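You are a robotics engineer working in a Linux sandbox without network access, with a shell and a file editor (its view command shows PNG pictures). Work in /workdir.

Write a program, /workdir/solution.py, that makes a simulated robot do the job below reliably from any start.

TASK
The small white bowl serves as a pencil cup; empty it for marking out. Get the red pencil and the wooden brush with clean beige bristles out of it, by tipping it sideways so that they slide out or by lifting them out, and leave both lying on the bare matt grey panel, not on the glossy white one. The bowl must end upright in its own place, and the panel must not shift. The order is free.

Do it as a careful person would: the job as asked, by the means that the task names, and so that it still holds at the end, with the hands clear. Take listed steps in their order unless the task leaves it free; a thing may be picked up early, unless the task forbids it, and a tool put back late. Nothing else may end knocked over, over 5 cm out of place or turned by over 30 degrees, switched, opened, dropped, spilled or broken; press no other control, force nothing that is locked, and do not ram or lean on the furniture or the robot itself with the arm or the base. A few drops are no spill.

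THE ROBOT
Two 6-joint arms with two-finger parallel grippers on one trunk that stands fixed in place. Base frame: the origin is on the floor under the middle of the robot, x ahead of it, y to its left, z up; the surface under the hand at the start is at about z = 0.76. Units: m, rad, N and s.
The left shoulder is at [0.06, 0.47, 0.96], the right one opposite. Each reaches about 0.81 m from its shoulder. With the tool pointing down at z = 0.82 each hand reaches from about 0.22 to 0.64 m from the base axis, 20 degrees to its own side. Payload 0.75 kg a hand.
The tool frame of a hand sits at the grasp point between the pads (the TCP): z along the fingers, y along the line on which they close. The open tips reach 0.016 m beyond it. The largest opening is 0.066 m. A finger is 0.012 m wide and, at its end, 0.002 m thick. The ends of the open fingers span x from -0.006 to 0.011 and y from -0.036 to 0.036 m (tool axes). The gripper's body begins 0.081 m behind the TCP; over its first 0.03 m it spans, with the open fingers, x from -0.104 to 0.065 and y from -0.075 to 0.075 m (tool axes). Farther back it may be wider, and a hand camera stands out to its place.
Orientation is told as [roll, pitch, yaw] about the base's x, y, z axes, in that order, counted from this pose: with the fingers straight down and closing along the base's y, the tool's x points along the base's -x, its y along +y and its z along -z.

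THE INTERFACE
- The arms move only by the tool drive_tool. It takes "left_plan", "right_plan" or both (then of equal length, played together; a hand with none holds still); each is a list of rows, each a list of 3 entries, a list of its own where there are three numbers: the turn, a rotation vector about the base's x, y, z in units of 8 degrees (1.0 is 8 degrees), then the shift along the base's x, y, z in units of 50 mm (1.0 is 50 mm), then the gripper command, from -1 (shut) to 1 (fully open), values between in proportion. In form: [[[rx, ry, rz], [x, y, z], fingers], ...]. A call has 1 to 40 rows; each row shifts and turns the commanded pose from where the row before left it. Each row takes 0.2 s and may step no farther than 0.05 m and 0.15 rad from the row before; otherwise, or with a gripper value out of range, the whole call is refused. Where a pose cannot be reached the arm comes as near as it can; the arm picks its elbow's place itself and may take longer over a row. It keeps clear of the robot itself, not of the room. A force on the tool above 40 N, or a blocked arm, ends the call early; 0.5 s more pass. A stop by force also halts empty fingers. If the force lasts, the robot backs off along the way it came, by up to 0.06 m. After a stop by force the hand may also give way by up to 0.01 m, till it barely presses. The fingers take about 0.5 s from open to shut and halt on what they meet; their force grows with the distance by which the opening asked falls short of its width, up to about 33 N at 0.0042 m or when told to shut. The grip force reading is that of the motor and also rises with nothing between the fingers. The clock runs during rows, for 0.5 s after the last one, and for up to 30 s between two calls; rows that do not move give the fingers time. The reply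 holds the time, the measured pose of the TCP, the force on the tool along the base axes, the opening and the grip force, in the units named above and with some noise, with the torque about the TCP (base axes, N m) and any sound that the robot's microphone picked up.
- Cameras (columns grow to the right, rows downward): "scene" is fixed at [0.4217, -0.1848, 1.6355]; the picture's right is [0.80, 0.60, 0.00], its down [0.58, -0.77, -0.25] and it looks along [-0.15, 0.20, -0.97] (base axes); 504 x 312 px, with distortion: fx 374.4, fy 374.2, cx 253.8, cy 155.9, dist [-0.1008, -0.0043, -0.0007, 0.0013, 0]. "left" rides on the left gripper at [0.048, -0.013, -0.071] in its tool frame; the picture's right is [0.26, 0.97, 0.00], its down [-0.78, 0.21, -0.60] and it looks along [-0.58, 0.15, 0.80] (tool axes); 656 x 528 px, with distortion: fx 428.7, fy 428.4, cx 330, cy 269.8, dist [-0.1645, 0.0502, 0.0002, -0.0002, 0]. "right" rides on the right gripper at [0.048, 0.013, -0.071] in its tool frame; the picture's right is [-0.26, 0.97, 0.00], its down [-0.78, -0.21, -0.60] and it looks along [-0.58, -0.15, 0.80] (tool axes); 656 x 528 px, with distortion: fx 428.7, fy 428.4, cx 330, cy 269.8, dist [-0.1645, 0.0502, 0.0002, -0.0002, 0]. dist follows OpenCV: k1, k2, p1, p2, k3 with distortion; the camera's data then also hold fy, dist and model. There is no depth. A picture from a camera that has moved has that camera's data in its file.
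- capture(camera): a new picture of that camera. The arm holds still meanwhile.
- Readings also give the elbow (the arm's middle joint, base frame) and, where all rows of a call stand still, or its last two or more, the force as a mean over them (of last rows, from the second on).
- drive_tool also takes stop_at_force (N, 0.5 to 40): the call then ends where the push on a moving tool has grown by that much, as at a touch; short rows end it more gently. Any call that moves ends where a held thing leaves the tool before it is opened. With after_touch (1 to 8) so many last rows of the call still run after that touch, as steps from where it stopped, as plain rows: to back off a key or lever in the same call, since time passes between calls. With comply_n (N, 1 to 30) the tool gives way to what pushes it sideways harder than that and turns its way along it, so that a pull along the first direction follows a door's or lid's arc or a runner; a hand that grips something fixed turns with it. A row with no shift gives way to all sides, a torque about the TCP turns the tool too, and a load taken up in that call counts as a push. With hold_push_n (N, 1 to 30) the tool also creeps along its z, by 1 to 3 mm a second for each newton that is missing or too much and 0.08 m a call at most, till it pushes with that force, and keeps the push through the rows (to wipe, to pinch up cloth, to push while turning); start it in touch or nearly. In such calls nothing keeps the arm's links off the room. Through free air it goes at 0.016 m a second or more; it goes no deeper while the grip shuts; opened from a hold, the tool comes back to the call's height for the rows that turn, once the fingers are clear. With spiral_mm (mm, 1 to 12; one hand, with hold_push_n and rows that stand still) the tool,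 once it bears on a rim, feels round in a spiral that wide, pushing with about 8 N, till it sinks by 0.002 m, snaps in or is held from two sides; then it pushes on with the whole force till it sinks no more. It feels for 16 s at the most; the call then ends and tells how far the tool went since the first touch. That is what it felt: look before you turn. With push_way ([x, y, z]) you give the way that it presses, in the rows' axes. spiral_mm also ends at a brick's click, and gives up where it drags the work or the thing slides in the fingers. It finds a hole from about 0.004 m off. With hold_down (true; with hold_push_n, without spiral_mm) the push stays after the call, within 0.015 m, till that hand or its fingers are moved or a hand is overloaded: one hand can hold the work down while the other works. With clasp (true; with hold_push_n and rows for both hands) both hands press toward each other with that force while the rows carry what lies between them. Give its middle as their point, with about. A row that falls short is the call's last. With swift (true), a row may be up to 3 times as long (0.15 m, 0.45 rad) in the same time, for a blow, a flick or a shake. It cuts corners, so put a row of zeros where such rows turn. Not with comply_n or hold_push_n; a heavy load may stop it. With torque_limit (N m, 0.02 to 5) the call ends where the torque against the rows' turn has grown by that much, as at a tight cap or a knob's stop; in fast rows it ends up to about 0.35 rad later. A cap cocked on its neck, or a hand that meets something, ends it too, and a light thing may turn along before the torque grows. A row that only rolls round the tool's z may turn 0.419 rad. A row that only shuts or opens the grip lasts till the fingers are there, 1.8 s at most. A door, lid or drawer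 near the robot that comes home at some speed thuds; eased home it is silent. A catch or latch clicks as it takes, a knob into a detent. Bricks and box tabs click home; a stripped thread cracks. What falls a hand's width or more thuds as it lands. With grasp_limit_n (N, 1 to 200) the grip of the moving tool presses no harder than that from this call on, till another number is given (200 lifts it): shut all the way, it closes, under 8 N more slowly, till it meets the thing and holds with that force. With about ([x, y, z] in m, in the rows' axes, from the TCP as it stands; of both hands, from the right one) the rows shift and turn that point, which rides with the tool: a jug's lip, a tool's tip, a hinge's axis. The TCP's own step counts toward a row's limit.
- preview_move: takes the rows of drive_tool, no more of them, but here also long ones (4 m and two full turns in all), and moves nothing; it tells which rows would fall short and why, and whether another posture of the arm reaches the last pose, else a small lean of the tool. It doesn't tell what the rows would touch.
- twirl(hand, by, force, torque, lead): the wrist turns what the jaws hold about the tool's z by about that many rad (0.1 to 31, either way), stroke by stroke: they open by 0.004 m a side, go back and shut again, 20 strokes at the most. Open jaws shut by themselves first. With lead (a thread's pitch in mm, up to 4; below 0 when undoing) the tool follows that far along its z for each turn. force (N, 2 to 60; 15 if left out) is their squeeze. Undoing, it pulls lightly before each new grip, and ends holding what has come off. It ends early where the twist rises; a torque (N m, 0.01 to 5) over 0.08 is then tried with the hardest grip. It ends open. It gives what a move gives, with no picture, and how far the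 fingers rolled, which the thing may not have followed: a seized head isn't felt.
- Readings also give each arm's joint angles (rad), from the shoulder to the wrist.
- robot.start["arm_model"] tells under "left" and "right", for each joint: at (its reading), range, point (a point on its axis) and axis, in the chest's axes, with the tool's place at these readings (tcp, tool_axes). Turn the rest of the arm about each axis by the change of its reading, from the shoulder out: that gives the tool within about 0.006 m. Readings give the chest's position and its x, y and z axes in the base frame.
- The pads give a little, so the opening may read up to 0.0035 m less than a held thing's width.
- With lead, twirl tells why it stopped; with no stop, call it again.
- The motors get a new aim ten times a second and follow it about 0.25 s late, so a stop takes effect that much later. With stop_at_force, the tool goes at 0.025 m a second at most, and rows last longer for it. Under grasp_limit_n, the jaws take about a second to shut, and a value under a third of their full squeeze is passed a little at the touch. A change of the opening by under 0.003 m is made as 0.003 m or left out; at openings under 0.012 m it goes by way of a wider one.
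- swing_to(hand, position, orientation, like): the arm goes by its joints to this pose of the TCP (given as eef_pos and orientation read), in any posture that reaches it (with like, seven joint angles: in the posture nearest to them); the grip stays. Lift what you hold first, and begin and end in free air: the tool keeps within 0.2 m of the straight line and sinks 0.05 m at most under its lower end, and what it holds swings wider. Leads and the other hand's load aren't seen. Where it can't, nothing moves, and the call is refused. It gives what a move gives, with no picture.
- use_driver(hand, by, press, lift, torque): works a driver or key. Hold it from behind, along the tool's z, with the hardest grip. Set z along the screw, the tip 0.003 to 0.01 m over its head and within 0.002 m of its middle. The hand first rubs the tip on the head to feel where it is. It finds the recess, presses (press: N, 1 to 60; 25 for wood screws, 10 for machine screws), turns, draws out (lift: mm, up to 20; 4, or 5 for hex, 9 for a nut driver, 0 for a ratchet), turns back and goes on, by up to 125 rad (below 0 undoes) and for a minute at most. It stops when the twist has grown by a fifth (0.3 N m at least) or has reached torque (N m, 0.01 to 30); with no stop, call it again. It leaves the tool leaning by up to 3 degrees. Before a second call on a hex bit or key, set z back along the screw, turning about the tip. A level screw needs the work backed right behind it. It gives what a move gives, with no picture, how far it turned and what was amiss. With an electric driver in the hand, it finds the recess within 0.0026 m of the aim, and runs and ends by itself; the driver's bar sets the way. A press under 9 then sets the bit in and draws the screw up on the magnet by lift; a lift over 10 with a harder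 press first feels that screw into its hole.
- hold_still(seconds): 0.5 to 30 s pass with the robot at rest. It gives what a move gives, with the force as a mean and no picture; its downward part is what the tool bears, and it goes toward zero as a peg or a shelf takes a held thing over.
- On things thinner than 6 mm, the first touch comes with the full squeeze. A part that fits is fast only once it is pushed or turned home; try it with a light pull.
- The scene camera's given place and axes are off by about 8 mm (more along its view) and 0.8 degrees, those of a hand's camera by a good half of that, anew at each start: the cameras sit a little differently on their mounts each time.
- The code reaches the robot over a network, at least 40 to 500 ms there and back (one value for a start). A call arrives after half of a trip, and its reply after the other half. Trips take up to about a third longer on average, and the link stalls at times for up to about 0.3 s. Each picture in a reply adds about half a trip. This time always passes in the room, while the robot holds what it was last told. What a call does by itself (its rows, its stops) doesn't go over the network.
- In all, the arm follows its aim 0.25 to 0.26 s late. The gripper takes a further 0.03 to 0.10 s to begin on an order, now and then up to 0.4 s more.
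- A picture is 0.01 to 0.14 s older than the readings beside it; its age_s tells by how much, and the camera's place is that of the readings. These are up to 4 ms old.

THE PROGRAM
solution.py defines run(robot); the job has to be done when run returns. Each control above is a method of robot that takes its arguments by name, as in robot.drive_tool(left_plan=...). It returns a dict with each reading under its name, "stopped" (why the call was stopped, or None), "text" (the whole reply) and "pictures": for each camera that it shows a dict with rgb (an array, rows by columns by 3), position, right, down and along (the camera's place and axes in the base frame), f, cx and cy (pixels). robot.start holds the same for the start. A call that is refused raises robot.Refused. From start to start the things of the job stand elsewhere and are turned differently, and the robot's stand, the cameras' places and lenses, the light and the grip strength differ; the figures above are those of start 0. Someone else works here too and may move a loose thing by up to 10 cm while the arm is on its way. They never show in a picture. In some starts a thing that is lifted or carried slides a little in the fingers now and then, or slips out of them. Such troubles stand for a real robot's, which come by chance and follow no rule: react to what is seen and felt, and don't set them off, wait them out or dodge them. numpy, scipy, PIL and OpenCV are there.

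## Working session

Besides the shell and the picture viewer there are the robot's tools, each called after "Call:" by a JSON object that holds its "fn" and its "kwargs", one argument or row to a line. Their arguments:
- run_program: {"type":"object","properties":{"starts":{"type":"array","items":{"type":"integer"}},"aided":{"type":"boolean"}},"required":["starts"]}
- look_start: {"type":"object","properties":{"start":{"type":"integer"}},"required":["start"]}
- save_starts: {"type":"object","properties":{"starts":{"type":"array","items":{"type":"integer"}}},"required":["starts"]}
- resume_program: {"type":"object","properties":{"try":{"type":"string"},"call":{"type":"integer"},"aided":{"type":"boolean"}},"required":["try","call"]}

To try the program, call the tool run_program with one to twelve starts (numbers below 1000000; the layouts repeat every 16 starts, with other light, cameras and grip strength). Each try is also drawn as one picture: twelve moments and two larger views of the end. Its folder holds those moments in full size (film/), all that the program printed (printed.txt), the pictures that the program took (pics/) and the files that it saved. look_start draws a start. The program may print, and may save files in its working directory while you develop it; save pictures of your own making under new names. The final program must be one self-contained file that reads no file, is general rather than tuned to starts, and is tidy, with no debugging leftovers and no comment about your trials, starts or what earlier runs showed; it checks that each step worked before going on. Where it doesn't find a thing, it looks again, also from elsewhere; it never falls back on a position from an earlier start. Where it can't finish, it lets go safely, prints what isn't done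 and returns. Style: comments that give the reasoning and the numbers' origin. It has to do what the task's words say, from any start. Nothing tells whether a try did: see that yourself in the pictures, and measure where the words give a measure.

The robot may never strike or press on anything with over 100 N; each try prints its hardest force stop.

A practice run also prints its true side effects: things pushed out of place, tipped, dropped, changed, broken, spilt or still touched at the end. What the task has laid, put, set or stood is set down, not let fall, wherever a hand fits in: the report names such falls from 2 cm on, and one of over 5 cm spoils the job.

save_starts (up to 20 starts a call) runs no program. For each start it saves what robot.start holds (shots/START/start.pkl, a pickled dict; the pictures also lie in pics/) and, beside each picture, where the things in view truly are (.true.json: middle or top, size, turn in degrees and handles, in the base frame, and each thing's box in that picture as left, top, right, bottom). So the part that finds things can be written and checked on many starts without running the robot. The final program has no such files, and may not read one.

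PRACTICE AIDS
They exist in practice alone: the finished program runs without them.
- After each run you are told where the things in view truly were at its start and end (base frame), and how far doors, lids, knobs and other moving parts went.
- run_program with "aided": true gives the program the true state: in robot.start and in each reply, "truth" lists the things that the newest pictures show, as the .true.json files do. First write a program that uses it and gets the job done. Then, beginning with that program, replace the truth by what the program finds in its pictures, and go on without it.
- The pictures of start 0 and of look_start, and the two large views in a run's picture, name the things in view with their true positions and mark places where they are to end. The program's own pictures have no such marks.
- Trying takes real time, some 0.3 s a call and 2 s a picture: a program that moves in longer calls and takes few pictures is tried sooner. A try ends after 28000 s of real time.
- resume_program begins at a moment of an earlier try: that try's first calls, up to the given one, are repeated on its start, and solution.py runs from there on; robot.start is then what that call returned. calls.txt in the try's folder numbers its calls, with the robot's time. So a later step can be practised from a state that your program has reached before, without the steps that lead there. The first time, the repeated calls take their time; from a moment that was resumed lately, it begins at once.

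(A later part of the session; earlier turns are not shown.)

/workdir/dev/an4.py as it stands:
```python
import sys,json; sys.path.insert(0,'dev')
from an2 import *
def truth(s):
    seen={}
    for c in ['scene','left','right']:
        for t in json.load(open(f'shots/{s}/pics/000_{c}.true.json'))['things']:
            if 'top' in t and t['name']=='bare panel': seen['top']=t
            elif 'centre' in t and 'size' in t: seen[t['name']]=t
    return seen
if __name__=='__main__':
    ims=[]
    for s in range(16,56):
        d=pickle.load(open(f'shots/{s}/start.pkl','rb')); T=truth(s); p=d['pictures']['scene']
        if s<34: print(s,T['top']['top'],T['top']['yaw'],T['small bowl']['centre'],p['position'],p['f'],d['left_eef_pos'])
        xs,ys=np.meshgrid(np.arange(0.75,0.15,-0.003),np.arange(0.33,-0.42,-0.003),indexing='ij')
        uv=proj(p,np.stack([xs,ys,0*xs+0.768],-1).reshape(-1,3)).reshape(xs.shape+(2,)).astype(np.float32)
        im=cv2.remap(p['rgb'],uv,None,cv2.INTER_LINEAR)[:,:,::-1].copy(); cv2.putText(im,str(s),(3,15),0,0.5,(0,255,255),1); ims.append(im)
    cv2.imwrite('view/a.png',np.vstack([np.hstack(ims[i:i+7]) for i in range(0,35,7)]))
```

```bash
cd /workdir && ls -la . src dev && cat src/a_head.py src/b_see.py
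```

```text
.:
total 40
drwxr-xr-x  9 agent agent 4096 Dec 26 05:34 .
drwxr-xr-x 22 root  root  4096 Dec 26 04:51 ..
drwxr-xr-x  2 agent agent 4096 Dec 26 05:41 dev
drwxr-xr-x  2 agent agent 4096 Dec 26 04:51 pics
drwxr-xr-x  8 agent agent 4096 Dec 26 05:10 runs
drwxr-xr-x 58 agent agent 4096 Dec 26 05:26 shots
-rw-r--r--  1 agent agent 4038 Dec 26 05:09 solution.py
drwxr-xr-x  2 agent agent 4096 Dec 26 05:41 src
drwxr-xr-x  3 agent agent 4096 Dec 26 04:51 start0
drwxr-xr-x  2 agent agent 4096 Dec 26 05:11 view

dev:
total 60
drwxr-xr-x 2 agent agent 4096 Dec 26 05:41 .
drwxr-xr-x 9 agent agent 4096 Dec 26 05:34 ..
-rw-r--r-- 1 agent agent  689 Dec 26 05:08 an1.py
-rw-r--r-- 1 agent agent 3387 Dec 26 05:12 an2.py
-rw-r--r-- 1 agent agent 1808 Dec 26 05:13 an3.py
-rw-r--r-- 1 agent agent 1071 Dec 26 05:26 an4.py
-rw-r--r-- 1 agent agent 1098 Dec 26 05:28 an5.py
-rw-r--r-- 1 agent agent  951 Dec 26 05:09 arm0.py
-rw-r--r-- 1 agent agent 1493 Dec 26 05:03 exp1.py
-rw-r--r-- 1 agent agent 1611 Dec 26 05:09 exp2.py
-rw-r--r-- 1 agent agent 1476 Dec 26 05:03 kin0.py
-rw-r--r-- 1 agent agent 1771 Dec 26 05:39 t_fit.py
-rw-r--r-- 1 agent agent 1596 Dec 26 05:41 t_plan.py
-rw-r--r-- 1 agent agent  903 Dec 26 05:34 t_scene.py
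-rw-r--r-- 1 agent agent 1401 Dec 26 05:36 t_size.py

src:
total 56
drwxr-xr-x 2 agent agent  4096 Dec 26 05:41 .
drwxr-xr-x 9 agent agent  4096 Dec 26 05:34 ..
-rw-r--r-- 1 agent agent  4015 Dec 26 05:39 a_head.py
-rw-r--r-- 1 agent agent 13734 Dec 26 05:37 b_see.py
-rw-r--r-- 1 agent agent 15455 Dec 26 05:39 c_arm.py
-rw-r--r-- 1 agent agent  9864 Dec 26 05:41 d_plan.py
"""Lift the red pencil and the clean brush out of the bowl and lay them on the grey panel.

The scene camera says roughly where things are. A hand then measures them with its own camera,
because only that camera is fixed to the fingers. One thing at a time is taken, carried and set
down, and the bench is surveyed anew after each move, so a slip or a thing that somebody has
shifted merely leads to another round. Units are m, rad and s, in the base frame.
"""
from dataclasses import dataclass, replace
from itertools import product

import cv2
import numpy as np
from scipy import ndimage
from scipy.optimize import least_squares
from scipy.spatial import cKDTree
from scipy.spatial.transform import Rotation

UP = np.array([0.0, 0.0, 1.0])
FINGERS_DOWN = np.diag([-1.0, 1.0, -1.0])  # tool axes at orientation [0, 0, 0]

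# The bench and the things' own sizes; where they stand is always taken from pictures.
TABLE_Z = 0.760
PANEL_Z = TABLE_Z + 0.008
PANEL_HALF = np.array([0.149, 0.191]) / 2
RIM_Z = TABLE_Z + 0.051
BOWL_RADIUS = 0.059
BOWL_WALL = ((0.0, 0.028, 0.046, 0.055, 0.0575), (0.004, 0.004, 0.018, 0.035, 0.049))  # radius, height

# The gripper, from the robot's description.
FULL_OPENING = 0.066
TIP_REACH = 0.016  # the tips end this far beyond the TCP
TIP_HALF_WIDTH = 0.006


class Setback(Exception):
    """A step did not work out; the job goes on from a fresh look at the bench."""


def unit(v):
    return v / np.linalg.norm(v, axis=-1, keepdims=True)


def wrap(angle, period=2 * np.pi):
    return (angle + period / 2) % period - period / 2


def turn(vector):
    """Rotation matrix of a rotation vector."""
    return cv2.Rodrigues(np.asarray(vector, float))[0]


def turn_vector(matrix):
    return Rotation.from_matrix(matrix).as_rotvec()


def heading(yaw, rise=0.0):
    return np.array([np.cos(yaw) * np.cos(rise), np.sin(yaw) * np.cos(rise), np.sin(rise)])


def axes_along(x):
    """Axes with the given x, a level y and z pointing downward."""
    y = unit(np.cross(x, UP))
    return np.stack([x, y, np.cross(x, y)], axis=-1)


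def ramp(value, low, high):
    """0 at low, 1 at high, and in proportion between."""
    return np.clip((value - low) / (high - low), 0.0, 1.0)


@dataclass(frozen=True)
class Kind:
    """The pencil or the brush. Places along it count from its middle toward its blunt end."""
    name: str
    length: float
    thickness: float
    widths: tuple  # places along it, and its widths there
    paint: tuple   # where its long one-coloured part begins and ends

    def width(self, place):
        return np.interp(place, *self.widths)


PENCIL = Kind("pencil", 0.172, 0.0075, ((-0.086, -0.070), (0.002, 0.008)), (-0.073, 0.062))
BRUSH = Kind("brush", 0.165, 0.008, ((-0.040, -0.025, 0.0, 0.060), (0.017, 0.012, 0.013, 0.019)), (-0.031, 0.0825))
KINDS = (PENCIL, BRUSH)


@dataclass(frozen=True)
class Stick:
    """Where the pencil or the brush is; axis points to its blunt end."""
    kind: Kind
    middle: np.ndarray
    axis: np.ndarray

    def at(self, place):
        return self.middle + np.multiply.outer(place, self.axis)

    def line(self, count=25):
        return self.at(np.linspace(-0.5, 0.5, count) * self.kind.length)

    def outline(self):
        """Points along its two side edges."""
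        places = np.linspace(-0.5, 0.5, 80) * self.kind.length
        side = np.outer(self.kind.width(places) / 2, axes_along(self.axis)[:, 1])
        return np.vstack([self.at(places) + side, self.at(places) - side])


@dataclass(frozen=True)
class Panel:
    """The grey panel's top face; yaw is the direction of its short side."""
    middle: np.ndarray
    yaw: float

    def local(self, points):
        return ((points - self.middle) @ turn(self.yaw * UP))[..., :2]

    def world(self, local):
        return self.middle + local @ turn(self.yaw * UP)[:, :2].T

    def margin(self, points):
        """How far inside the edge the points are, seen from above."""
        return (PANEL_HALF - np.abs(self.local(points))).min(axis=-1)


# ---------------------------------------------------------------------------- seeing

class Picture:
    """A picture, the camera's pose, and its colours as log ratios against the blue mat's."""

    def __init__(self, data):
        self.lens = np.array([[data["f"], 0, data["cx"]], [0, data["fy"], data["cy"]], [0, 0, 1.0]])
        self.distortion = np.asarray(data["dist"], float)
        self.place = np.array(data["position"], float)
        self.axes = Rotation.from_matrix(np.array([data["right"], data["down"], data["along"]]).T).as_matrix()
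        self.tcp = None  # set for a hand's camera

        # The offset of 6 grey levels keeps the grain of dark pixels out of the ratios.
        logs = np.log(cv2.GaussianBlur(data["rgb"].astype(np.float32), (0, 0), 0.8) + 6)
        red, green, blue = np.moveaxis(logs, -1, 0)
        warm, yellow = red - green, green - blue
        # The mat is the least red of the bright things; its colour stands for light and cast.
        bright = green > np.percentile(green, 90) - 0.7
        smooth = cv2.blur(warm, (7, 7))
        mat = bright & (smooth <= np.percentile(smooth[bright], 25))
        self.warm, self.yellow, self.light = (a - np.median(a[mat]) for a in (warm, yellow, green))

        # The robot is black, and its parts always reach in from the picture's border.
        dark = (self.light < -0.65) & (self.warm < 0.3) & (self.yellow < 0.3)
        labels, _ = ndimage.label(np.pad(ndimage.binary_opening(dark, border_value=1), 1, constant_values=True))
        self.hidden = labels[1:-1, 1:-1] == labels[0, 0]

    def colour(self, kind):
        """How much each pixel looks like the kind's paint. Sun and shade move warm and yellow
        alike, so differences of the two hold in both. Mat 0, bowl and panel 0.1, paint 0.3 and up."""
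        if kind is PENCIL:
            return self.warm - self.yellow
        return (self.yellow - 0.5 * self.warm) * (self.warm < 0.55)  # redder is the orange board

    def greyness(self):
        """1 on grey and white things, 0 on the mat and on coloured or dark ones."""
        return (ramp(self.warm - 0.5 * self.yellow, 0.035, 0.085) * ramp(self.light, -1.2, -0.9)
                * ramp(np.maximum(self.warm, self.yellow), 0.45, 0.35))

    def project(self, points):
        """Pixels of points; those behind or far beside the camera land outside the picture."""
        local = (points - self.place) @ self.axes
        x, y = np.moveaxis(local[..., :2] / np.maximum(local[..., 2:], 1e-6), -1, 0)
        k1, k2, p1, p2 = self.distortion[:4]
        r2 = np.minimum(x * x + y * y, 1.5)
        gain = 1 + k1 * r2 + k2 * r2 * r2
        bent = np.stack([x * gain + 2 * p1 * x * y + p2 * (r2 + 2 * x * x),
                         y * gain + 2 * p2 * x * y + p1 * (r2 + 2 * y * y)], axis=-1)
        return np.where(r2[..., None] < 1.5, bent * np.diag(self.lens)[:2] + self.lens[:2, 2], -99.0)

    def rays(self, pixels):
        """Unit directions in which the pixels look."""
        flat = cv2.undistortPoints(np.asarray(pixels, float).reshape(-1, 1, 2), self.lens, self.distortion)[:, 0]
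        return unit(np.c_[flat, np.ones(len(flat))]) @ self.axes.T

    def on_plane(self, pixels, point, normal):
        rays = self.rays(pixels)
        slope = np.minimum(rays @ normal, -0.05)  # rays that miss the plane end far away
        return self.place + rays * (((point - self.place) @ normal) / slope)[:, None]

    def sample(self, image, points, unseen=np.nan):
        """The image's values at a grid of points, and `unseen` where they are out of sight."""
        pixels = self.project(points).astype(np.float32)
        masked = np.where(self.hidden, np.nan, image).astype(np.float32)
        values = cv2.remap(masked, pixels, None, cv2.INTER_LINEAR, borderValue=np.nan)
        return np.where(np.isnan(values), np.float32(unseen), values)


CELL = 0.002  # of the maps in which things are sought; about a pixel of the scene camera


def grid(z, near=None, reach=0.0):
    """Level grid of points round a place, or over all of the bench that the hands can reach."""
    (x0, y0), (x1, y1) = ((0.10, -0.65), (0.85, 0.65)) if near is None else (near[:2] - reach, near[:2] + reach)
    x, y = np.meshgrid(np.arange(x0, x1, CELL), np.arange(y0, y1, CELL), indexing="ij")
    return np.stack([x, y, np.full_like(x, z)], axis=-1)


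def patch_contrast(grey, inside):
    """For each cell of a greyness map: how much greyer it is just inside an outline than just outside.
    `inside` holds the distance inside the outline; the bands leave 3 mm for blur and perspective."""
    inner, outer = (inside > 0.003) & (inside < 0.020), (inside < -0.003) & (inside > -0.012)
    return cv2.filter2D(grey, -1, (inner / inner.sum() - outer / outer.sum()).astype(np.float32))


def kernel_points(reach):
    steps = np.arange(-round(reach / CELL), round(reach / CELL) + 1) * CELL
    return np.stack(np.meshgrid(steps, steps, [0.0], indexing="ij"), axis=-1)[:, :, 0]


def find_bowl(picture, near=None):
    """The middle of the bowl's rim, or None. The bowl is the only round grey patch of its size."""
    points = grid(RIM_Z, near, 0.12)
    grey = picture.sample(picture.greyness(), points, 0.5)
    score = patch_contrast(grey, BOWL_RADIUS - np.linalg.norm(kernel_points(0.075), axis=-1))
    best = np.unravel_index(score.argmax(), score.shape)
    return points[best] if score[best] > 0.55 else None


def find_panel(picture, near=None):
    """The grey panel, or None. The white panel lies on white paper, so it has no mat round it,
    and the paper is too large to fit the outline on more than two sides."""
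    points = grid(PANEL_Z, None if near is None else near.middle, 0.17)
    grey = picture.sample(picture.greyness(), points, 0.5)
    yaws = np.arange(0, 180, 3) if near is None else np.degrees(near.yaw) + np.arange(-12, 13, 3)
    found, highest = None, 0.65 if near is None else 0.25  # a near look may see only a part of it
    for yaw in np.radians(yaws):
        score = patch_contrast(grey, Panel(np.zeros(3), yaw).margin(kernel_points(0.135)))
        if near is not None:
            # What the picture leaves open stays as it was.
            score -= 2.0 * np.linalg.norm(points - near.middle, axis=-1).astype(np.float32)
        best = np.unravel_index(score.argmax(), score.shape)
        if score[best] > highest:
            found, highest = Panel(points[best], yaw), score[best]
    return found


def panel_edge_rays(picture, panel, reach):
    """Rays to the top face's edge, sought across the expected outline from the inside outward:
    the first sharp change of colour is the edge, whether the mat or the brown side follows."""
    step = 0.5 * np.linalg.norm(panel.middle - picture.place) / picture.lens[0, 0]  # half a pixel
    across = np.arange(-reach, reach, step)
    lines = []
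    for axis, sign in product((0, 1), (-1, 1)):
        along = np.arange(0.008 - PANEL_HALF[1 - axis], PANEL_HALF[1 - axis] - 0.008, 0.001)
        pair = np.meshgrid(sign * (PANEL_HALF[axis] + across), along[:len(along) // 4 * 4])
        lines.append(panel.world(np.stack(pair[::1 - 2 * axis], axis=-1)))
    points = np.concatenate(lines)
    # Four neighbouring lines are averaged against the grain; chroma changes less than light does.
    change = 0.0
    for image, weight in ((picture.warm, 1.0), (picture.yellow, 0.6), (picture.light, 0.25)):
        values = picture.sample(image, points).reshape(-1, 4, len(across)).mean(axis=1)
        change = change + (weight * ndimage.gaussian_filter1d(values, 1.5, axis=1, order=1)) ** 2
    change = np.sqrt(change)
    points = points.reshape(-1, 4, len(across), 3).mean(axis=1)
    rays = []
    for profile, line in zip(change, points):
        if np.isnan(profile).any() or profile.max() < 0.006:
            continue
        peak = np.argmax(profile > max(0.006, 0.35 * profile.max()))
        while peak + 1 < len(profile) and profile[peak + 1] > profile[peak]:
            peak += 1
        rays.append(line[peak] - picture.place)
    return unit(np.reshape(rays, (-1, 3)))


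@dataclass(frozen=True)
class Sighting:
    """A long patch of paint in a picture: its centre line's two ends, laid on an assumed plane."""
    picture: Picture
    ends: np.ndarray
    whole: tuple  # for each end: is it the paint's own end, and not cut off by a finger or the border
    width: float

    def reversed(self):
        return replace(self, ends=self.ends[::-1], whole=self.whole[::-1])

    @property
    def length(self):
        return np.linalg.norm(self.ends[1] - self.ends[0])

    @property
    def axis(self):
        return unit(self.ends[1] - self.ends[0])


def sightings(picture, kind, point, normal):
    """All patches with the kind's colour and about its width, measured on the given plane."""
    colour = np.where(picture.hidden, 0, picture.colour(kind))
    cut = ndimage.binary_dilation(picture.hidden, iterations=4, border_value=1)
    labels, _ = ndimage.label(colour > 0.17, np.ones((3, 3)))
    found = []
    for label, box in enumerate(ndimage.find_objects(labels), 1):
        patch = labels[box] == label
        if patch.sum() < 30:
            continue
        # The outline lies where the colour has fallen to half; this also sheds reflections.
        parts, _ = ndimage.label(patch & (colour[box] > 0.5 * np.percentile(colour[box][patch], 85)), np.ones((3, 3)))
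        rows, columns = np.nonzero(parts == np.bincount(parts[parts > 0]).argmax())
        rows, columns = rows + box[0].start, columns + box[1].start
        if len(rows) >= 30:
            points = picture.on_plane(np.c_[columns, rows], point, normal)
            found.append(centre_line(picture, points, cut[rows, columns], normal))
    widest = max(kind.widths[1])
    return [s for s in found if s and 0.3 * widest < s.width < 1.3 * widest + 0.004]


def centre_line(picture, points, cut, normal):
    """Fits a line through the middles of a patch's slices, leaving out those that are cut off."""
    origin = points.mean(axis=0)
    axis = np.linalg.svd(points - origin, full_matrices=False)[2][0]
    side = np.cross(normal, axis)
    along, across = (points - origin) @ axis, (points - origin) @ side
    if not 0.03 < np.ptp(along) < 0.25:
        return None
    slices = ((along - along.min()) / np.ptp(along) * 15.999).astype(int)
    clear = [i for i in range(16) if (slices == i).any() and not cut[slices == i].any()]
    inner = [slices == i for i in clear if 0 < i < 15]
    if len(inner) < 5:
        return None
    bounds = np.array([np.percentile(across[s], (1, 99)) for s in inner])
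    places, middles = np.array([along[s].mean() for s in inner]), bounds.mean(axis=1)
    line = np.polyfit(places, middles, 1)
    errors = np.abs(np.polyval(line, places) - middles)
    line = np.polyfit(places, middles, 1, w=1 / (errors + 2 * np.median(errors) + 1e-5))
    limits = np.array([along.min(), along.max()])
    ends = origin + np.outer(limits, axis) + np.outer(np.polyval(line, limits), side)
    return Sighting(picture, ends, (0 in clear, 15 in clear), np.median(np.ptp(bounds, axis=1)))


def end_mark(sighting, kind):
    """How clearly a second patch of the colour follows beyond a metal ferrule at the sighting's end:
    the pencil's eraser, or beige bristles. Slats and the brush that is white with glue have none."""
    beyond = np.arange(0.003, 0.045 if kind is BRUSH else 0.025, 0.001)
    points = sighting.ends[1] + np.outer(beyond, sighting.axis)
    colour = sighting.picture.sample(sighting.picture.colour(kind), points[None], 0.0)[0]
    return np.minimum(colour - 0.05, colour - np.minimum.accumulate(colour)).max()


def find_stick(picture, kind, bowl):
    """A first estimate of the pencil or the brush anywhere in a picture, or None."""
    full = kind.paint[1] - kind.paint[0]
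    found = []
    for z in (RIM_Z, PANEL_Z):
        for sighting in sightings(picture, kind, z * UP, UP):
            from_bowl = np.linalg.norm((np.linspace(*sighting.ends, 9) - bowl)[:, :2], axis=1)
            in_bowl = from_bowl.min() < BOWL_RADIUS - 0.01
            if in_bowl != (z == RIM_Z) or not all(sighting.whole) or not 0.7 < sighting.length / full < 1.25:
                continue
            sighting = max(sighting, sighting.reversed(), key=lambda s: end_mark(s, kind))
            if kind is BRUSH and end_mark(sighting, kind) < 0.06:
                continue
            axis = sighting.axis if kind is PENCIL else -sighting.axis
            stick = Stick(kind, sighting.ends.mean(axis=0) - np.mean(kind.paint) * axis, axis)
            if in_bowl:
                # With one end in the bowl it leans on the rim: 35 mm of rise over 95 mm of run.
                inside = np.linalg.norm((stick.line(2) - bowl)[:, :2], axis=1) < BOWL_RADIUS
                stick = replace(stick, axis=unit(axis + 0.37 * (int(inside[0]) - int(inside[1])) * UP))
            found.append((abs(sighting.length / full - 1) - in_bowl, stick))
    return min(found, key=lambda pair: pair[0])[1] if found else None


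def sight_stick(picture, guess):
    """The sighting that goes with an estimate, ordered toward the blunt end, or None."""
    kind, frame = guess.kind, axes_along(guess.axis)
    found = []
    for sighting in sightings(picture, kind, guess.middle, -frame[:, 2]):
        sighting = sighting if sighting.axis @ guess.axis > 0 else sighting.reversed()
        along, across, _ = (sighting.ends.mean(axis=0) - guess.at(np.mean(kind.paint))) @ frame
        # The scene camera and the arm's readings together are off by up to 35 mm.
        if abs(across) < 0.04 and abs(along) < 0.06 and sighting.axis @ guess.axis > 0.9:
            found.append(sighting)
    return max(found, key=lambda s: s.length, default=None)
```

```bash
cd /workdir && cat src/c_arm.py
```

```text
# ---------------------------------------------------------------------------- moving

JOINTS = [0, 1, 3, 4, 5, 6]  # the third of the seven readings is a fixed joint


class Arm:
    """One arm with its gripper and camera.

    Poses given to and taken from it are true ones as far as is known: `error` holds the shift and
    the turn about the TCP by which the hand lies off its readings, as found from the panel.
    """

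    def __init__(self, robot, side):
        self.robot, self.side = robot, side
        start = robot.start
        model, chest = start["arm_model"][side], np.array(start["chest position"])
        self.zero = np.array(model["at"])[JOINTS]
        self.limits = np.array(model["range"])[JOINTS]
        self.pivots = np.array(model["point"])[JOINTS] + chest
        self.hinges = unit(np.array(model["axis"])[JOINTS])
        self.zero_tcp = np.array(model["tcp"]) + chest
        self.zero_axes = Rotation.from_matrix(np.array(model["tool_axes"]).T).as_matrix()
        self.shoulder, elbow, wrist = self.pivots[[1, 2, 4]]
        self.links = np.linalg.norm([elbow - self.shoulder, wrist - elbow, self.zero_tcp - wrist], axis=1)
        # The elbow stays bent by 0.45 rad: a straighter arm no longer follows small steps.
        self.span = self.links[:2].sum() * np.cos(0.45 / 2)

        # Friction and weight leave each joint off its command: first row after turning backward,
        # second after turning forward. These are first guesses, which every move improves.
        self.lag = np.array([[0.004, 0.044, 0.012, 0.004, 0.004, 0.004],
                             [-0.004, 0.005, -0.002, -0.004, -0.004, -0.004]])
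        self.error, self.levelled = np.zeros(6), False
        self.opening = FULL_OPENING
        self.read(start)
        self.command = self.read_tcp, self.read_axes
        self.offset = np.zeros(6)

        camera = Picture(start["pictures"][side])
        self.mount = (camera.place - self.read_tcp) @ self.read_axes
        self.mount_axes = self.read_axes.T @ camera.axes
        self.mount_shift = np.zeros(3)
        self.finger_mask = camera.hidden

    def read(self, reply):
        self.joints = np.array(reply[self.side + "_joint angles"])[JOINTS]
        self.read_tcp = np.array(reply[self.side + "_eef_pos"])
        self.read_axes = Rotation.from_euler("xyz", reply[self.side + "_orientation"]).as_matrix() @ FINGERS_DOWN
        self.grip_width = reply[self.side + "_grip_width"]

    @property
    def tcp(self):
        return self.read_tcp + self.error[:3]

    @property
    def axes(self):
        return turn(self.error[3:]) @ self.read_axes

    def forward(self, joints):
        """TCP, tool axes and Jacobian at these joint angles."""
        rotation, shift, hinges, pivots = np.eye(3), np.zeros(3), [], []
        for hinge, pivot, angle in zip(self.hinges, self.pivots, joints - self.zero):
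            hinges.append(rotation @ hinge)
            pivots.append(rotation @ pivot + shift)
            step = turn(hinge * angle)
            rotation, shift = rotation @ step, shift + rotation @ (pivot - step @ pivot)
        tcp = rotation @ self.zero_tcp + shift
        return tcp, rotation @ self.zero_axes, np.hstack([np.cross(hinges, tcp - pivots), hinges]).T

    def inverse(self, tcp, axes, joints):
        """Joint angles for a pose, in the posture of the given ones."""
        for _ in range(60):
            at, turned, jacobian = self.forward(joints)
            miss = np.r_[tcp - at, turn_vector(axes @ turned.T)]
            if np.abs(miss).max() < 2e-5:
                return joints
            step = np.linalg.solve(jacobian.T @ jacobian + 1e-5 * np.eye(6), jacobian.T @ miss)
            joints = np.clip(joints + step / max(1.0, np.abs(step).max() / 0.2), *self.limits.T)
        raise Setback(f"the {self.side} arm cannot reach {np.round(tcp, 2)}")

    def as_read(self, tcp, axes):
        return tcp - self.error[:3], turn(-self.error[3:]) @ axes

    def wrist(self, tcp, axes):
        """The wrist's place, from the shoulder, for one pose or many."""
        tcp, axes = self.as_read(tcp, axes)
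        return tcp - self.links[2] * axes[..., 2] - self.shoulder

    def twist(self, tcp, axes):
        """Splits a pose's turn into the fingers' lean from the vertical and the roll about them,
        counted from the arm's own direction, as the last joint counts it."""
        wrist = self.wrist(tcp, axes)
        x, z = axes[..., 0], axes[..., 2]
        upright_x = x - (z - UP) * (-x[..., 2:] / (1 - z[..., 2:]))
        roll = wrap(np.arctan2(-upright_x[..., 1], -upright_x[..., 0]) - np.arctan2(wrist[..., 1], wrist[..., 0]))
        return z[..., :2], roll

    def reaches(self, tcp, axes, spare=0.0):
        """Whether the arm takes these poses well: not stretched, folded or near a singular wrist."""
        wrist = self.wrist(tcp, axes)
        distance = np.linalg.norm(wrist, axis=-1)
        slope = np.arcsin(wrist[..., 2] / distance) - np.arccos(np.minimum(distance / self.links[:2].sum(), 1))
        forearm = unit(wrist * [1, 1, 0]) * np.cos(slope)[..., None] + UP * np.sin(slope)[..., None]
        bend = (forearm * axes[..., 2]).sum(axis=-1)
        return ((0.27 < distance) & (distance < self.span - spare) & (-0.4 < bend) & (bend < 0.88)
                & (np.abs(self.twist(tcp, axes)[1]) < 2.6))

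    def within_reach(self, tcp, axes):
        """The TCP, drawn level toward the shoulder as far as the arm's length demands."""
        wrist = self.wrist(tcp, axes)
        excess = np.linalg.norm(wrist[:2]) - np.sqrt(max(self.span ** 2 - wrist[2] ** 2, 0.0))
        return tcp - max(excess, 0.0) * unit(wrist * [1, 1, 0])

    def path(self, start, goal, pace):
        """Poses along a straight line. The hand turns the way round that its last joint allows."""
        (lean0, roll0), (lean1, roll1) = self.twist(*start), self.twist(*goal)
        yaw0, yaw1 = (roll + np.arctan2(*self.wrist(*pose)[1::-1]) for roll, pose in ((roll0, start), (roll1, goal)))
        angle = abs(yaw1 - yaw0) + np.linalg.norm(lean1 - lean0)
        count = int(max(np.linalg.norm(goal[0] - start[0]) / pace, angle / (4 * pace))) + 1
        for share in np.arange(1, count + 1) / count:
            lean = lean0 + share * (lean1 - lean0)
            tilt = turn(np.array([lean[1], -lean[0], 0.0]) / np.sinc(np.arcsin(np.linalg.norm(lean)) / np.pi))
            yield start[0] + share * (goal[0] - start[0]), tilt @ turn((yaw0 + share * (yaw1 - yaw0)) * UP) @ FINGERS_DOWN

    def move(self, *poses, pace=0.022, in_touch=False):
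        """Goes through the poses, by `pace` per row, with each joint's lag added to the command.
        With the 0.02 m that a reversal of the shoulder adds, a row stays within the allowed 0.05 m."""
        rows, joints, before = [], self.joints, self.joints
        command, offset, way = self.command, self.offset, np.zeros(6)
        here = self.tcp, self.axes
        for start, goal in zip((here,) + poses, poses):
            for pose in self.path(start, goal, pace):
                joints = self.inverse(*self.as_read(*pose), joints)
                turning = np.abs(joints - before) > 0.002  # less is within the encoders' steps
                way = np.where(turning, np.sign(joints - before), way)
                before = np.where(turning, joints, before)
                offset = np.where(way == 0, offset, np.where(way > 0, self.lag[1], self.lag[0]))
                aim = self.forward(joints - offset)[:2]
                rows += self.rows(command, aim)
                command = aim
        self.drive(rows)
        self.command = command
        if not in_touch:
            self.offset = self.joints - (joints - offset)
            moved = np.flatnonzero(way)
            learnt = (way[moved] > 0).astype(int), moved
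            self.lag[learnt] += 0.6 * np.clip(self.offset[moved] - self.lag[learnt], -0.012, 0.012)
        else:
            self.offset = offset

    def rows(self, start, goal):
        rotation, shift = turn_vector(goal[1] @ start[1].T), goal[0] - start[0]
        count = int(max(np.linalg.norm(rotation) / 0.145, np.linalg.norm(shift) / 0.048)) + 1
        return [[(rotation / count / np.radians(8)).tolist(), (shift / count / 0.05).tolist(),
                 2 * self.opening / FULL_OPENING - 1]] * count

    def drive(self, rows):
        for first in range(0, len(rows), 40):
            reply = self.robot.drive_tool(**{self.side + "_plan": rows[first:first + 40]})
            self.read(reply)
            if reply["stopped"]:
                # A stop leaves the command where the hand is.
                self.command, self.offset = (self.read_tcp, self.read_axes), np.zeros(6)
                raise Setback(f"the {self.side} arm stopped: {reply['stopped']}")

    def settle(self, tcp, axes, tolerance=0.0012):
        """Moves to a pose and corrects what friction has left over."""
        for _ in range(4):
            self.move((tcp, axes), pace=0.012)
            if np.linalg.norm(self.tcp - tcp) < tolerance:
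                break

    def grip(self, opening):
        self.opening = opening
        self.drive(self.rows(self.command, self.command))

    def park(self):
        """Ahead of its own shoulder and high up, the hand is clear of the work and of the scene camera's view."""
        self.opening = FULL_OPENING
        place = self.shoulder + [0.25, 0.0, 0.04]
        self.move((place, turn(self.error[3:]) @ FINGERS_DOWN), pace=0.03)

    def rise(self, height):
        if self.tcp[2] < height:
            self.move((self.within_reach(np.r_[self.tcp[:2], height], self.axes), self.axes))

    def look(self):
        """A picture from the hand, with the best estimate of the camera's true pose."""
        picture = Picture(self.robot.capture(camera=self.side)["pictures"][self.side])
        self.read_axes = picture.axes @ self.mount_axes.T
        self.read_tcp = picture.place - self.read_axes @ self.mount
        if self.opening == FULL_OPENING:
            self.finger_mask = self.finger_mask & picture.hidden
            self.align_camera(picture)
        picture.tcp = self.tcp
        picture.place = self.tcp + self.axes @ (self.mount + self.mount_shift)
        picture.axes = self.axes @ self.mount_axes
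        return picture

    def align_camera(self, picture):
        """The camera sits up to a centimetre off its given place. The two fingertips' corners are
        known points of the hand, so their pixels tell by how much. Dark things behind the fingers
        drop out of the mask, since it keeps only what is dark in every picture."""
        corners = np.array([[TIP_HALF_WIDTH, side * FULL_OPENING / 2, TIP_REACH] for side in (-1, 1)])

        def pixels(points, shift=0.0):
            return picture.project(self.read_tcp + (points - shift) @ self.read_axes.T)

        rows, columns = np.nonzero(ndimage.binary_opening(self.finger_mask, iterations=2))
        dark, seen = np.c_[columns, rows], []
        for corner in corners:
            expected = pixels(corner)
            outward = unit(pixels(corner + [0.001, -0.001 * np.sign(corner[1]), 0.0]) - expected)
            near = dark[np.linalg.norm(dark - expected, axis=1) < 90]
            if len(near) < 100:
                return
            seen.append(near[np.argsort(near @ outward)[-3:]].mean(axis=0) + 1.5 * outward)
        fit = least_squares(lambda shift: (pixels(corners, shift) - seen).ravel(), np.zeros(3), x_scale=0.01)
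        if np.abs(fit.fun).max() < 5 and np.linalg.norm(fit.x) < 0.025:
            self.mount_shift = fit.x


# ---------------------------------------------------------------------------- measuring

def shifted_rays(picture, rays, error):
    """A hand camera's place and rays if the hand lay off by `error` (shift, turn about the TCP)."""
    rotation = turn(error[3:])
    return picture.tcp + error[:3] + rotation @ (picture.place - picture.tcp), rays @ rotation.T


def measure_panel(arm, picture, guess):
    """Fits the panel to its edges in a hand's picture, or returns None. As the panel is level and its
    size known, the edges also tell the hand's true height and lean, which go into arm.error."""
    found = find_panel(picture, guess)
    if found is None:
        return None
    # Readings are off by millimetres and degrees at first, and then drift a little with posture.
    spread = np.array([0.002, 0.012, 0.012] if arm.levelled else [0.006, 0.06, 0.06])

    def unpack(x):
        return Panel(found.middle + [x[0], x[1], 0.0], found.yaw + x[2]), np.r_[0.0, 0.0, x[3:], 0.0]

    def misses(x, rays):
        panel, error = unpack(x)
        place, rays = shifted_rays(picture, rays, error)
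        ranges = (PANEL_Z - place[2]) / rays[:, 2]
        return panel.margin(place + rays * ranges[:, None]) / ranges * picture.lens[0, 0]

    x, rays = np.zeros(6), panel_edge_rays(picture, found, 0.014)
    if len(rays) < 20:
        return None
    for pixels in (10.0, 3.0, 1.0):
        # Edge points far off the outline (a thing lying across it, a shadow) lose their weight.
        fit = least_squares(lambda x: np.r_[np.arcsinh(misses(x, rays) / pixels) * 0.7, x / np.r_[0.01, 0.01, 0.06, spread]],
                            x, x_scale=0.01)
        x = fit.x
    if (np.abs(misses(x, rays)) < 2).sum() < max(20, 0.5 * len(rays)):
        return None
    panel, error = unpack(x)
    arm.error[2] += error[2]
    arm.error[3:] = turn_vector(turn(error[3:]) @ turn(arm.error[3:]))
    return panel


def measure_stick(seen, guess):
    """Fits a stick to its sightings from several places of one hand. Depth comes from the parallax
    and from the paint's known length. The result holds for the hand as it stood at the last one.
    Returns the stick and the misfit, which is large if it has moved between the pictures."""
    kind = guess.kind
    yaw, rise = np.arctan2(guess.axis[1], guess.axis[0]), np.arcsin(guess.axis[2])
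    rays = [unit(s.ends - s.picture.place) for s in seen]
    last = seen[-1].picture.tcp

    def unpack(x):
        return Stick(kind, guess.middle + x[:3], heading(yaw + x[3], rise + x[4]))

    def misses(x):
        stick, errors = unpack(x), np.r_[x[6:], np.zeros(6)].reshape(-1, 6)
        # The hand's way between two pictures is read with the arm's unknown yaw, x[5].
        result = [x[:6] / [0.03, 0.03, 0.02, 0.2, 0.3, 0.05], (errors / ([0.0007] * 3 + [0.003] * 3)).ravel()]
        for sighting, pair, error in zip(seen, rays, errors):
            swing = np.r_[np.cross(x[5] * UP, sighting.picture.tcp - last), np.zeros(3)]
            place, pair = shifted_rays(sighting.picture, pair, error + swing)
            for ray, whole, paint, outward in zip(pair, sighting.whole, kind.paint, (-1, 1)):
                normal, cosine = unit(np.cross(ray, stick.axis)), ray @ stick.axis
                gap = place - stick.middle
                along = (gap @ stick.axis - cosine * (gap @ ray)) / (1 - cosine ** 2)
                # Seen aslant, paint on the upper side seems to end farther from the camera.
                slant = 0.5 * kind.thickness * cosine / np.sqrt(1 - cosine ** 2)
                slant *= outward * cosine > 0 or (kind is BRUSH and outward > 0) * -0.5
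                result.append([gap @ normal / 0.0004, whole * (along - slant - paint) / 0.0015])
        return np.concatenate(result)

    fit = least_squares(misses, np.zeros(6 * len(seen)), x_scale=0.01)
    return unpack(fit.x), np.sqrt(2 * fit.cost)
```

```bash
cd /workdir && cat src/d_plan.py; cat dev/t_plan.py
```

```text
# ---------------------------------------------------------------------------- planning

BITE = 0.008      # the stick's axis lies this far above the fingertips: a sure hold, and little to fall
PLAY = 0.005      # between each finger and the stick, on the way in and out
APPROACH = 0.035  # the last look is taken this far before the grasp
CARRY_Z = 0.865   # a level stick clears the rim and one that still leans on it (0.845)


@dataclass(frozen=True)
class Bench:
    """What is known of the things; sticks maps each kind that was found to its place."""
    picture: Picture
    panel: Panel
    bowl: np.ndarray
    sticks: dict

    def floor(self, point):
        return PANEL_Z if self.panel.margin(point) > -0.005 else TABLE_Z

    def others(self, kind):
        return [stick for stick in self.sticks.values() if stick.kind is not kind]


@dataclass(frozen=True)
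class Hold:
    """How a hand holds a stick: the stick in the tool's axes."""
    arm: Arm
    stick: Stick

    @property
    def opening(self):
        return self.stick.kind.width(-self.stick.middle @ self.stick.axis) + 2 * PLAY

    def pose(self, middle, axis):
        """The hand's pose that has the stick at this place; for one place or many."""
        own = self.stick.axis
        side = np.array([0.0, np.sign(own[0]), 0.0])
        axes = axes_along(axis) @ np.array([own, side, np.cross(own, side)])
        return middle - axes @ self.stick.middle, axes


def gripper_points(opening):
    """Points on the fingers, which taper to their tips, and on the underside of the gripper's body."""
    fingers = [(x * (TIP_HALF_WIDTH + 0.15 * d), side * (opening / 2 + outer * (0.002 + 0.41 * d)), TIP_REACH - d)
               for d in (0, 0.004, 0.008, 0.013, 0.02, 0.03, 0.045, 0.06)
               for x, side, outer in product((-1, 0, 1), (-1, 1), (0, 1))]
    body = [(x, y, -0.078) for x in np.linspace(-0.104, 0.065, 9) for y in np.linspace(-0.075, 0.075, 7)
            if abs(x) < 0.045 or abs(y) < 0.03]
    return np.array(fingers), np.array(body)


def bowl_distance(points, bowl):
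    wall = np.array([np.interp(np.linspace(0, 4, 41), range(5), part) for part in BOWL_WALL]).T
    section = np.stack([np.linalg.norm((points - bowl)[..., :2], axis=-1), points[..., 2] - TABLE_Z], axis=-1)
    return cKDTree(wall).query(section)[0] - 0.003  # the wall's half thickness


def stick_distance(points, stick):
    place = np.clip((points - stick.middle) @ stick.axis, -stick.kind.length / 2, stick.kind.length / 2)
    return np.linalg.norm(points - stick.at(place), axis=-1) - stick.kind.width(place) / 2


def clearance(hold, tcp, axes, bench):
    """The room that the hand has to spare in a pose; negative if it is too tight. A finger may
    graze the other stick, which just gives way, but not the bowl; the body keeps well off both."""
    fingers, body = (tcp + points @ axes.T for points in gripper_points(hold.opening))
    room = [bowl_distance(fingers, bench.bowl).min() - 0.004, bowl_distance(body, bench.bowl).min() - 0.012,
            body[:, 2].min() - PANEL_Z - 0.02]
    for other in bench.others(hold.stick.kind):
        room += [stick_distance(fingers, other).min() + 0.002, stick_distance(body, other).min() - 0.012]
    return min(room)


def strain(arm, tcp, axes):
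    """A cost for working in these poses: the hand had better be upright and the arm not at its limit."""
    lean = np.arccos(-axes[..., 2, 2])
    stretch = ramp(np.linalg.norm(arm.wrist(tcp, axes), axis=-1), arm.span - 0.03, arm.span)
    raised = tcp + UP * np.maximum(CARRY_Z - tcp[..., 2:], 0.03)
    usable = arm.reaches(tcp, axes) & arm.reaches(raised, axes) & (lean < 0.66)
    return np.where(usable, (lean / 0.6) ** 2 + 0.4 * stretch, np.inf)


def lies_flat(stick):
    return stick.middle[2] < PANEL_Z + 0.015 and abs(stick.axis[2]) < 0.15


def grasps(arm, stick, bench):
    """All ways in which the arm can take the stick, each with its cost."""
    flat = lies_flat(stick)
    for place, way, lean in product(np.arange(-0.030, 0.056, 0.005), (-1, 1), np.radians(np.arange(-35, 36, 5))):
        axis = np.array([way * np.cos(lean), 0.0, -way * np.sin(lean)])
        hold = Hold(arm, Stick(stick.kind, (TIP_REACH - BITE) * UP - place * axis, axis))
        tcp, axes = hold.pose(stick.middle, stick.axis)
        # Off a flat top a leaning finger would get only one corner beside the stick.
        cost = strain(arm, tcp, axes) + (place / 0.06) ** 2 + (lean / (0.2 if flat else 0.8)) ** 2
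        if np.isfinite(cost) and not (flat and abs(lean) > 0.36):
            room = clearance(hold, tcp, axes, bench)
            if room > 0:
                yield float(cost + 2.0 * ramp(room, 0.005, 0.0)), hold


def panel_spots(kind, bench):
    """Places (middles, axes, costs) where the stick lies wholly on the panel and there is room for
    both. A slant of some 25 degrees leaves the most margin, as they are nearly as long as the panel."""
    panel = bench.panel
    across, along, slant, way = np.array(list(product(
        np.arange(-0.048, 0.049, 0.004), (-0.008, 0.0, 0.008), np.radians(np.arange(-40, 41, 5)), (0, np.pi)))).T
    middles = panel.world(np.c_[across, along]) + UP * kind.thickness / 2
    yaws = panel.yaw + np.pi / 2 + slant + way
    axes = heading(yaws, 0 * yaws).T
    lines = middles[:, None] + axes[:, None] * (np.linspace(-0.5, 0.5, 9) * kind.length)[:, None]
    margin = panel.margin(lines).min(axis=1) - 0.004  # less the half width of its ends
    lying = [other for other in bench.others(kind) if lies_flat(other) and panel.margin(other.line()).max() > 0]
    if lying:
        gap = stick_distance(lines, lying[0]).min(axis=1) - kind.width(0.08) / 2
    else:
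        # The other one can then take the mirrored place; 0.014 is the two half widths.
        gap = 2 * np.abs(np.cross(middles - panel.middle, axes)[:, 2]) - 0.014
    usable = (margin > 0.001) & (gap > 0.014)
    costs = 2.0 * ramp(margin, 0.012, 0.0) + 1.5 * ramp(gap, 0.030, 0.012)
    return middles[usable], axes[usable], costs[usable]


def mat_spots(kind, bench, taker=None):
    """Places on the bare mat, well away from all that the survey showed; with a taker, only those
    from which that arm can pick the stick up again."""
    picture, points = bench.picture, grid(TABLE_Z)
    mat = (picture.greyness() < 0.5) & (np.maximum(picture.warm, picture.yellow) < 0.2) & (picture.light > -0.65)
    bare = ndimage.binary_closing(picture.sample(mat, points, 0.0) > 0.5, iterations=2)
    bare &= bench.panel.margin(points) < 0
    bare &= np.linalg.norm((points - bench.bowl)[..., :2], axis=-1) > BOWL_RADIUS
    free = ndimage.distance_transform_edt(bare) * CELL
    x, y, yaws = np.array(list(product(
        np.arange(0.24, 0.62, 0.015), np.arange(-0.30, 0.31, 0.015), np.radians(np.arange(0, 360, 15))))).T
    middles, axes = np.c_[x, y, 0 * x + TABLE_Z + kind.thickness / 2], heading(yaws, 0 * yaws).T
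    lines = middles[:, None] + axes[:, None] * (np.linspace(-0.5, 0.5, 7) * kind.length)[:, None]
    cells = np.moveaxis((lines - points[0, 0])[..., :2] / CELL, -1, 0)
    room = ndimage.map_coordinates(free, cells, order=0).min(axis=1)
    # The survey may be off by 25 mm against the hand.
    usable = room > 0.032
    middles, axes, costs = middles[usable], axes[usable], 2.0 * ramp(room[usable], 0.06, 0.03)
    if taker is not None:
        takes = [strain(taker, middles + 0.015 * unit(middles - taker.shoulder), axes_along(way * axes) @ turn([0, lean, 0]))
                 + (lean / 0.2) ** 2 for way, lean in product((-1, 1), (-0.25, -0.12, 0.0))]
        costs = costs + np.min(takes, axis=0)
    best = np.argsort(costs)[:min(1500, np.isfinite(costs).sum())]
    return middles[best], axes[best], costs[best]


def best_spot(hold, spots, bench, near=None):
    """The cost of the best of the spots for a stick held this way, and the stick as it would lie."""
    middles, axes, costs = spots
    if len(costs):
        tcps, turns = hold.pose(middles, axes)
        costs = costs + strain(hold.arm, tcps, turns)
        if near is not None:
            costs = costs + np.linalg.norm(middles - near.middle, axis=1) / 0.05 + 2 * np.linalg.norm(axes - near.axis, axis=1)
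        for i in np.argsort(costs)[:25]:
            if np.isfinite(costs[i]) and clearance(hold, tcps[i], turns[i], bench) > 0:
                return costs[i], Stick(hold.stick.kind, middles[i], axes[i])
    return np.inf, None


@dataclass(frozen=True)
class Plan:
    cost: float
    hold: Hold
    spot: Stick
    final: bool  # on the panel, rather than on the mat for the other hand


def plan_move(stick, bench, arms, everyone):
    """The best way to bring a stick to the panel with one of the arms, or None. Neither arm reaches
    both the bowl and the panel everywhere; then one lays it on the mat and the other goes on."""
    options = sorted((option for arm in arms for option in grasps(arm, stick, bench)), key=lambda option: option[0])
    best = Plan(np.inf, None, None, False)
    targets = {(arm, True): panel_spots(stick.kind, bench) for arm in arms}
    for final, extra in ((True, 0.0), (False, 2.5)):
        for cost, hold in options:
            if cost + extra >= best.cost:
                break
            if (hold.arm, final) not in targets:
                taker = next(arm for arm in everyone if arm is not hold.arm)
                nearer = [np.linalg.norm(bench.panel.middle - arm.shoulder) for arm in (taker, hold.arm)]
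                spots = mat_spots(stick.kind, bench, taker)
                targets[hold.arm, final] = spots if nearer[0] < nearer[1] else [part[:0] for part in spots]
            spot_cost, spot = best_spot(hold, targets[hold.arm, final], bench)
            if cost + extra + spot_cost < best.cost:
                best = Plan(cost + extra + spot_cost, hold, spot, final)
    return best if best.hold else None


import sys,json,pickle,time,glob; sys.path.insert(0,'dev')
exec(''.join(open(f'src/{n}.py').read() for n in ('a_head','b_see','c_arm','d_plan')))
from an4 import truth
np.set_printoptions(precision=2,suppress=True,linewidth=200)
class Fake: pass
for n in range(16):
    rob=Fake(); rob.start=pickle.load(open(f'shots/{n}/start.pkl','rb')); T=truth(n)
    arms=[Arm(rob,s) for s in ('left','right')]
    sc=Picture(rob.start['pictures']['scene']); sc.warm[sc.hidden]=0; sc.yellow[sc.hidden]=0; sc.light[sc.hidden]=0; sc.hidden[:]=False
    pan=Panel(np.array(T['top']['top']),np.radians(T['bare panel']['yaw'])); bowl=np.r_[T['small bowl']['centre'][:2],RIM_Z]
    sticks={k:Stick(k,np.array(T[m]['centre']),heading(np.radians(T[m]['yaw']+180),0.345)) for k,m in ((PENCIL,'pencil'),(BRUSH,'paint brush'))}
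    b=Bench(sc,pan,bowl,sticks); o=f'{n:2d}'
    for i in range(4):
        t0=time.time()
        ps=[p for p in (plan_move(s,b,arms,arms) for s in b.sticks.values() if pan.margin(s.middle)<0) if p]
        if not ps: break
        p=min(ps,key=lambda p:p.cost); h=p.hold; st=b.sticks[h.stick.kind]
        g=h.pose(st.middle,st.axis); q=h.pose(p.spot.middle,p.spot.axis)
        o+=f" | {st.kind.name} {h.arm.side} {'panel' if p.final else 'mat'} c={p.cost:.1f} s={-h.stick.middle@h.stick.axis*1e3:.0f} w{np.sign(h.stick.axis[0]):.0f} lean {np.degrees(np.arccos(-g[1][2,2])):.0f}/{np.degrees(np.arccos(-q[1][2,2])):.0f} room {clearance(h,*g,b)*1e3:.0f} m {pan.margin(p.spot.line()).min()*1e3:.0f} {time.time()-t0:.1f}s"
        b=replace(b,sticks={**b.sticks,st.kind:p.spot})
    print(o)
```

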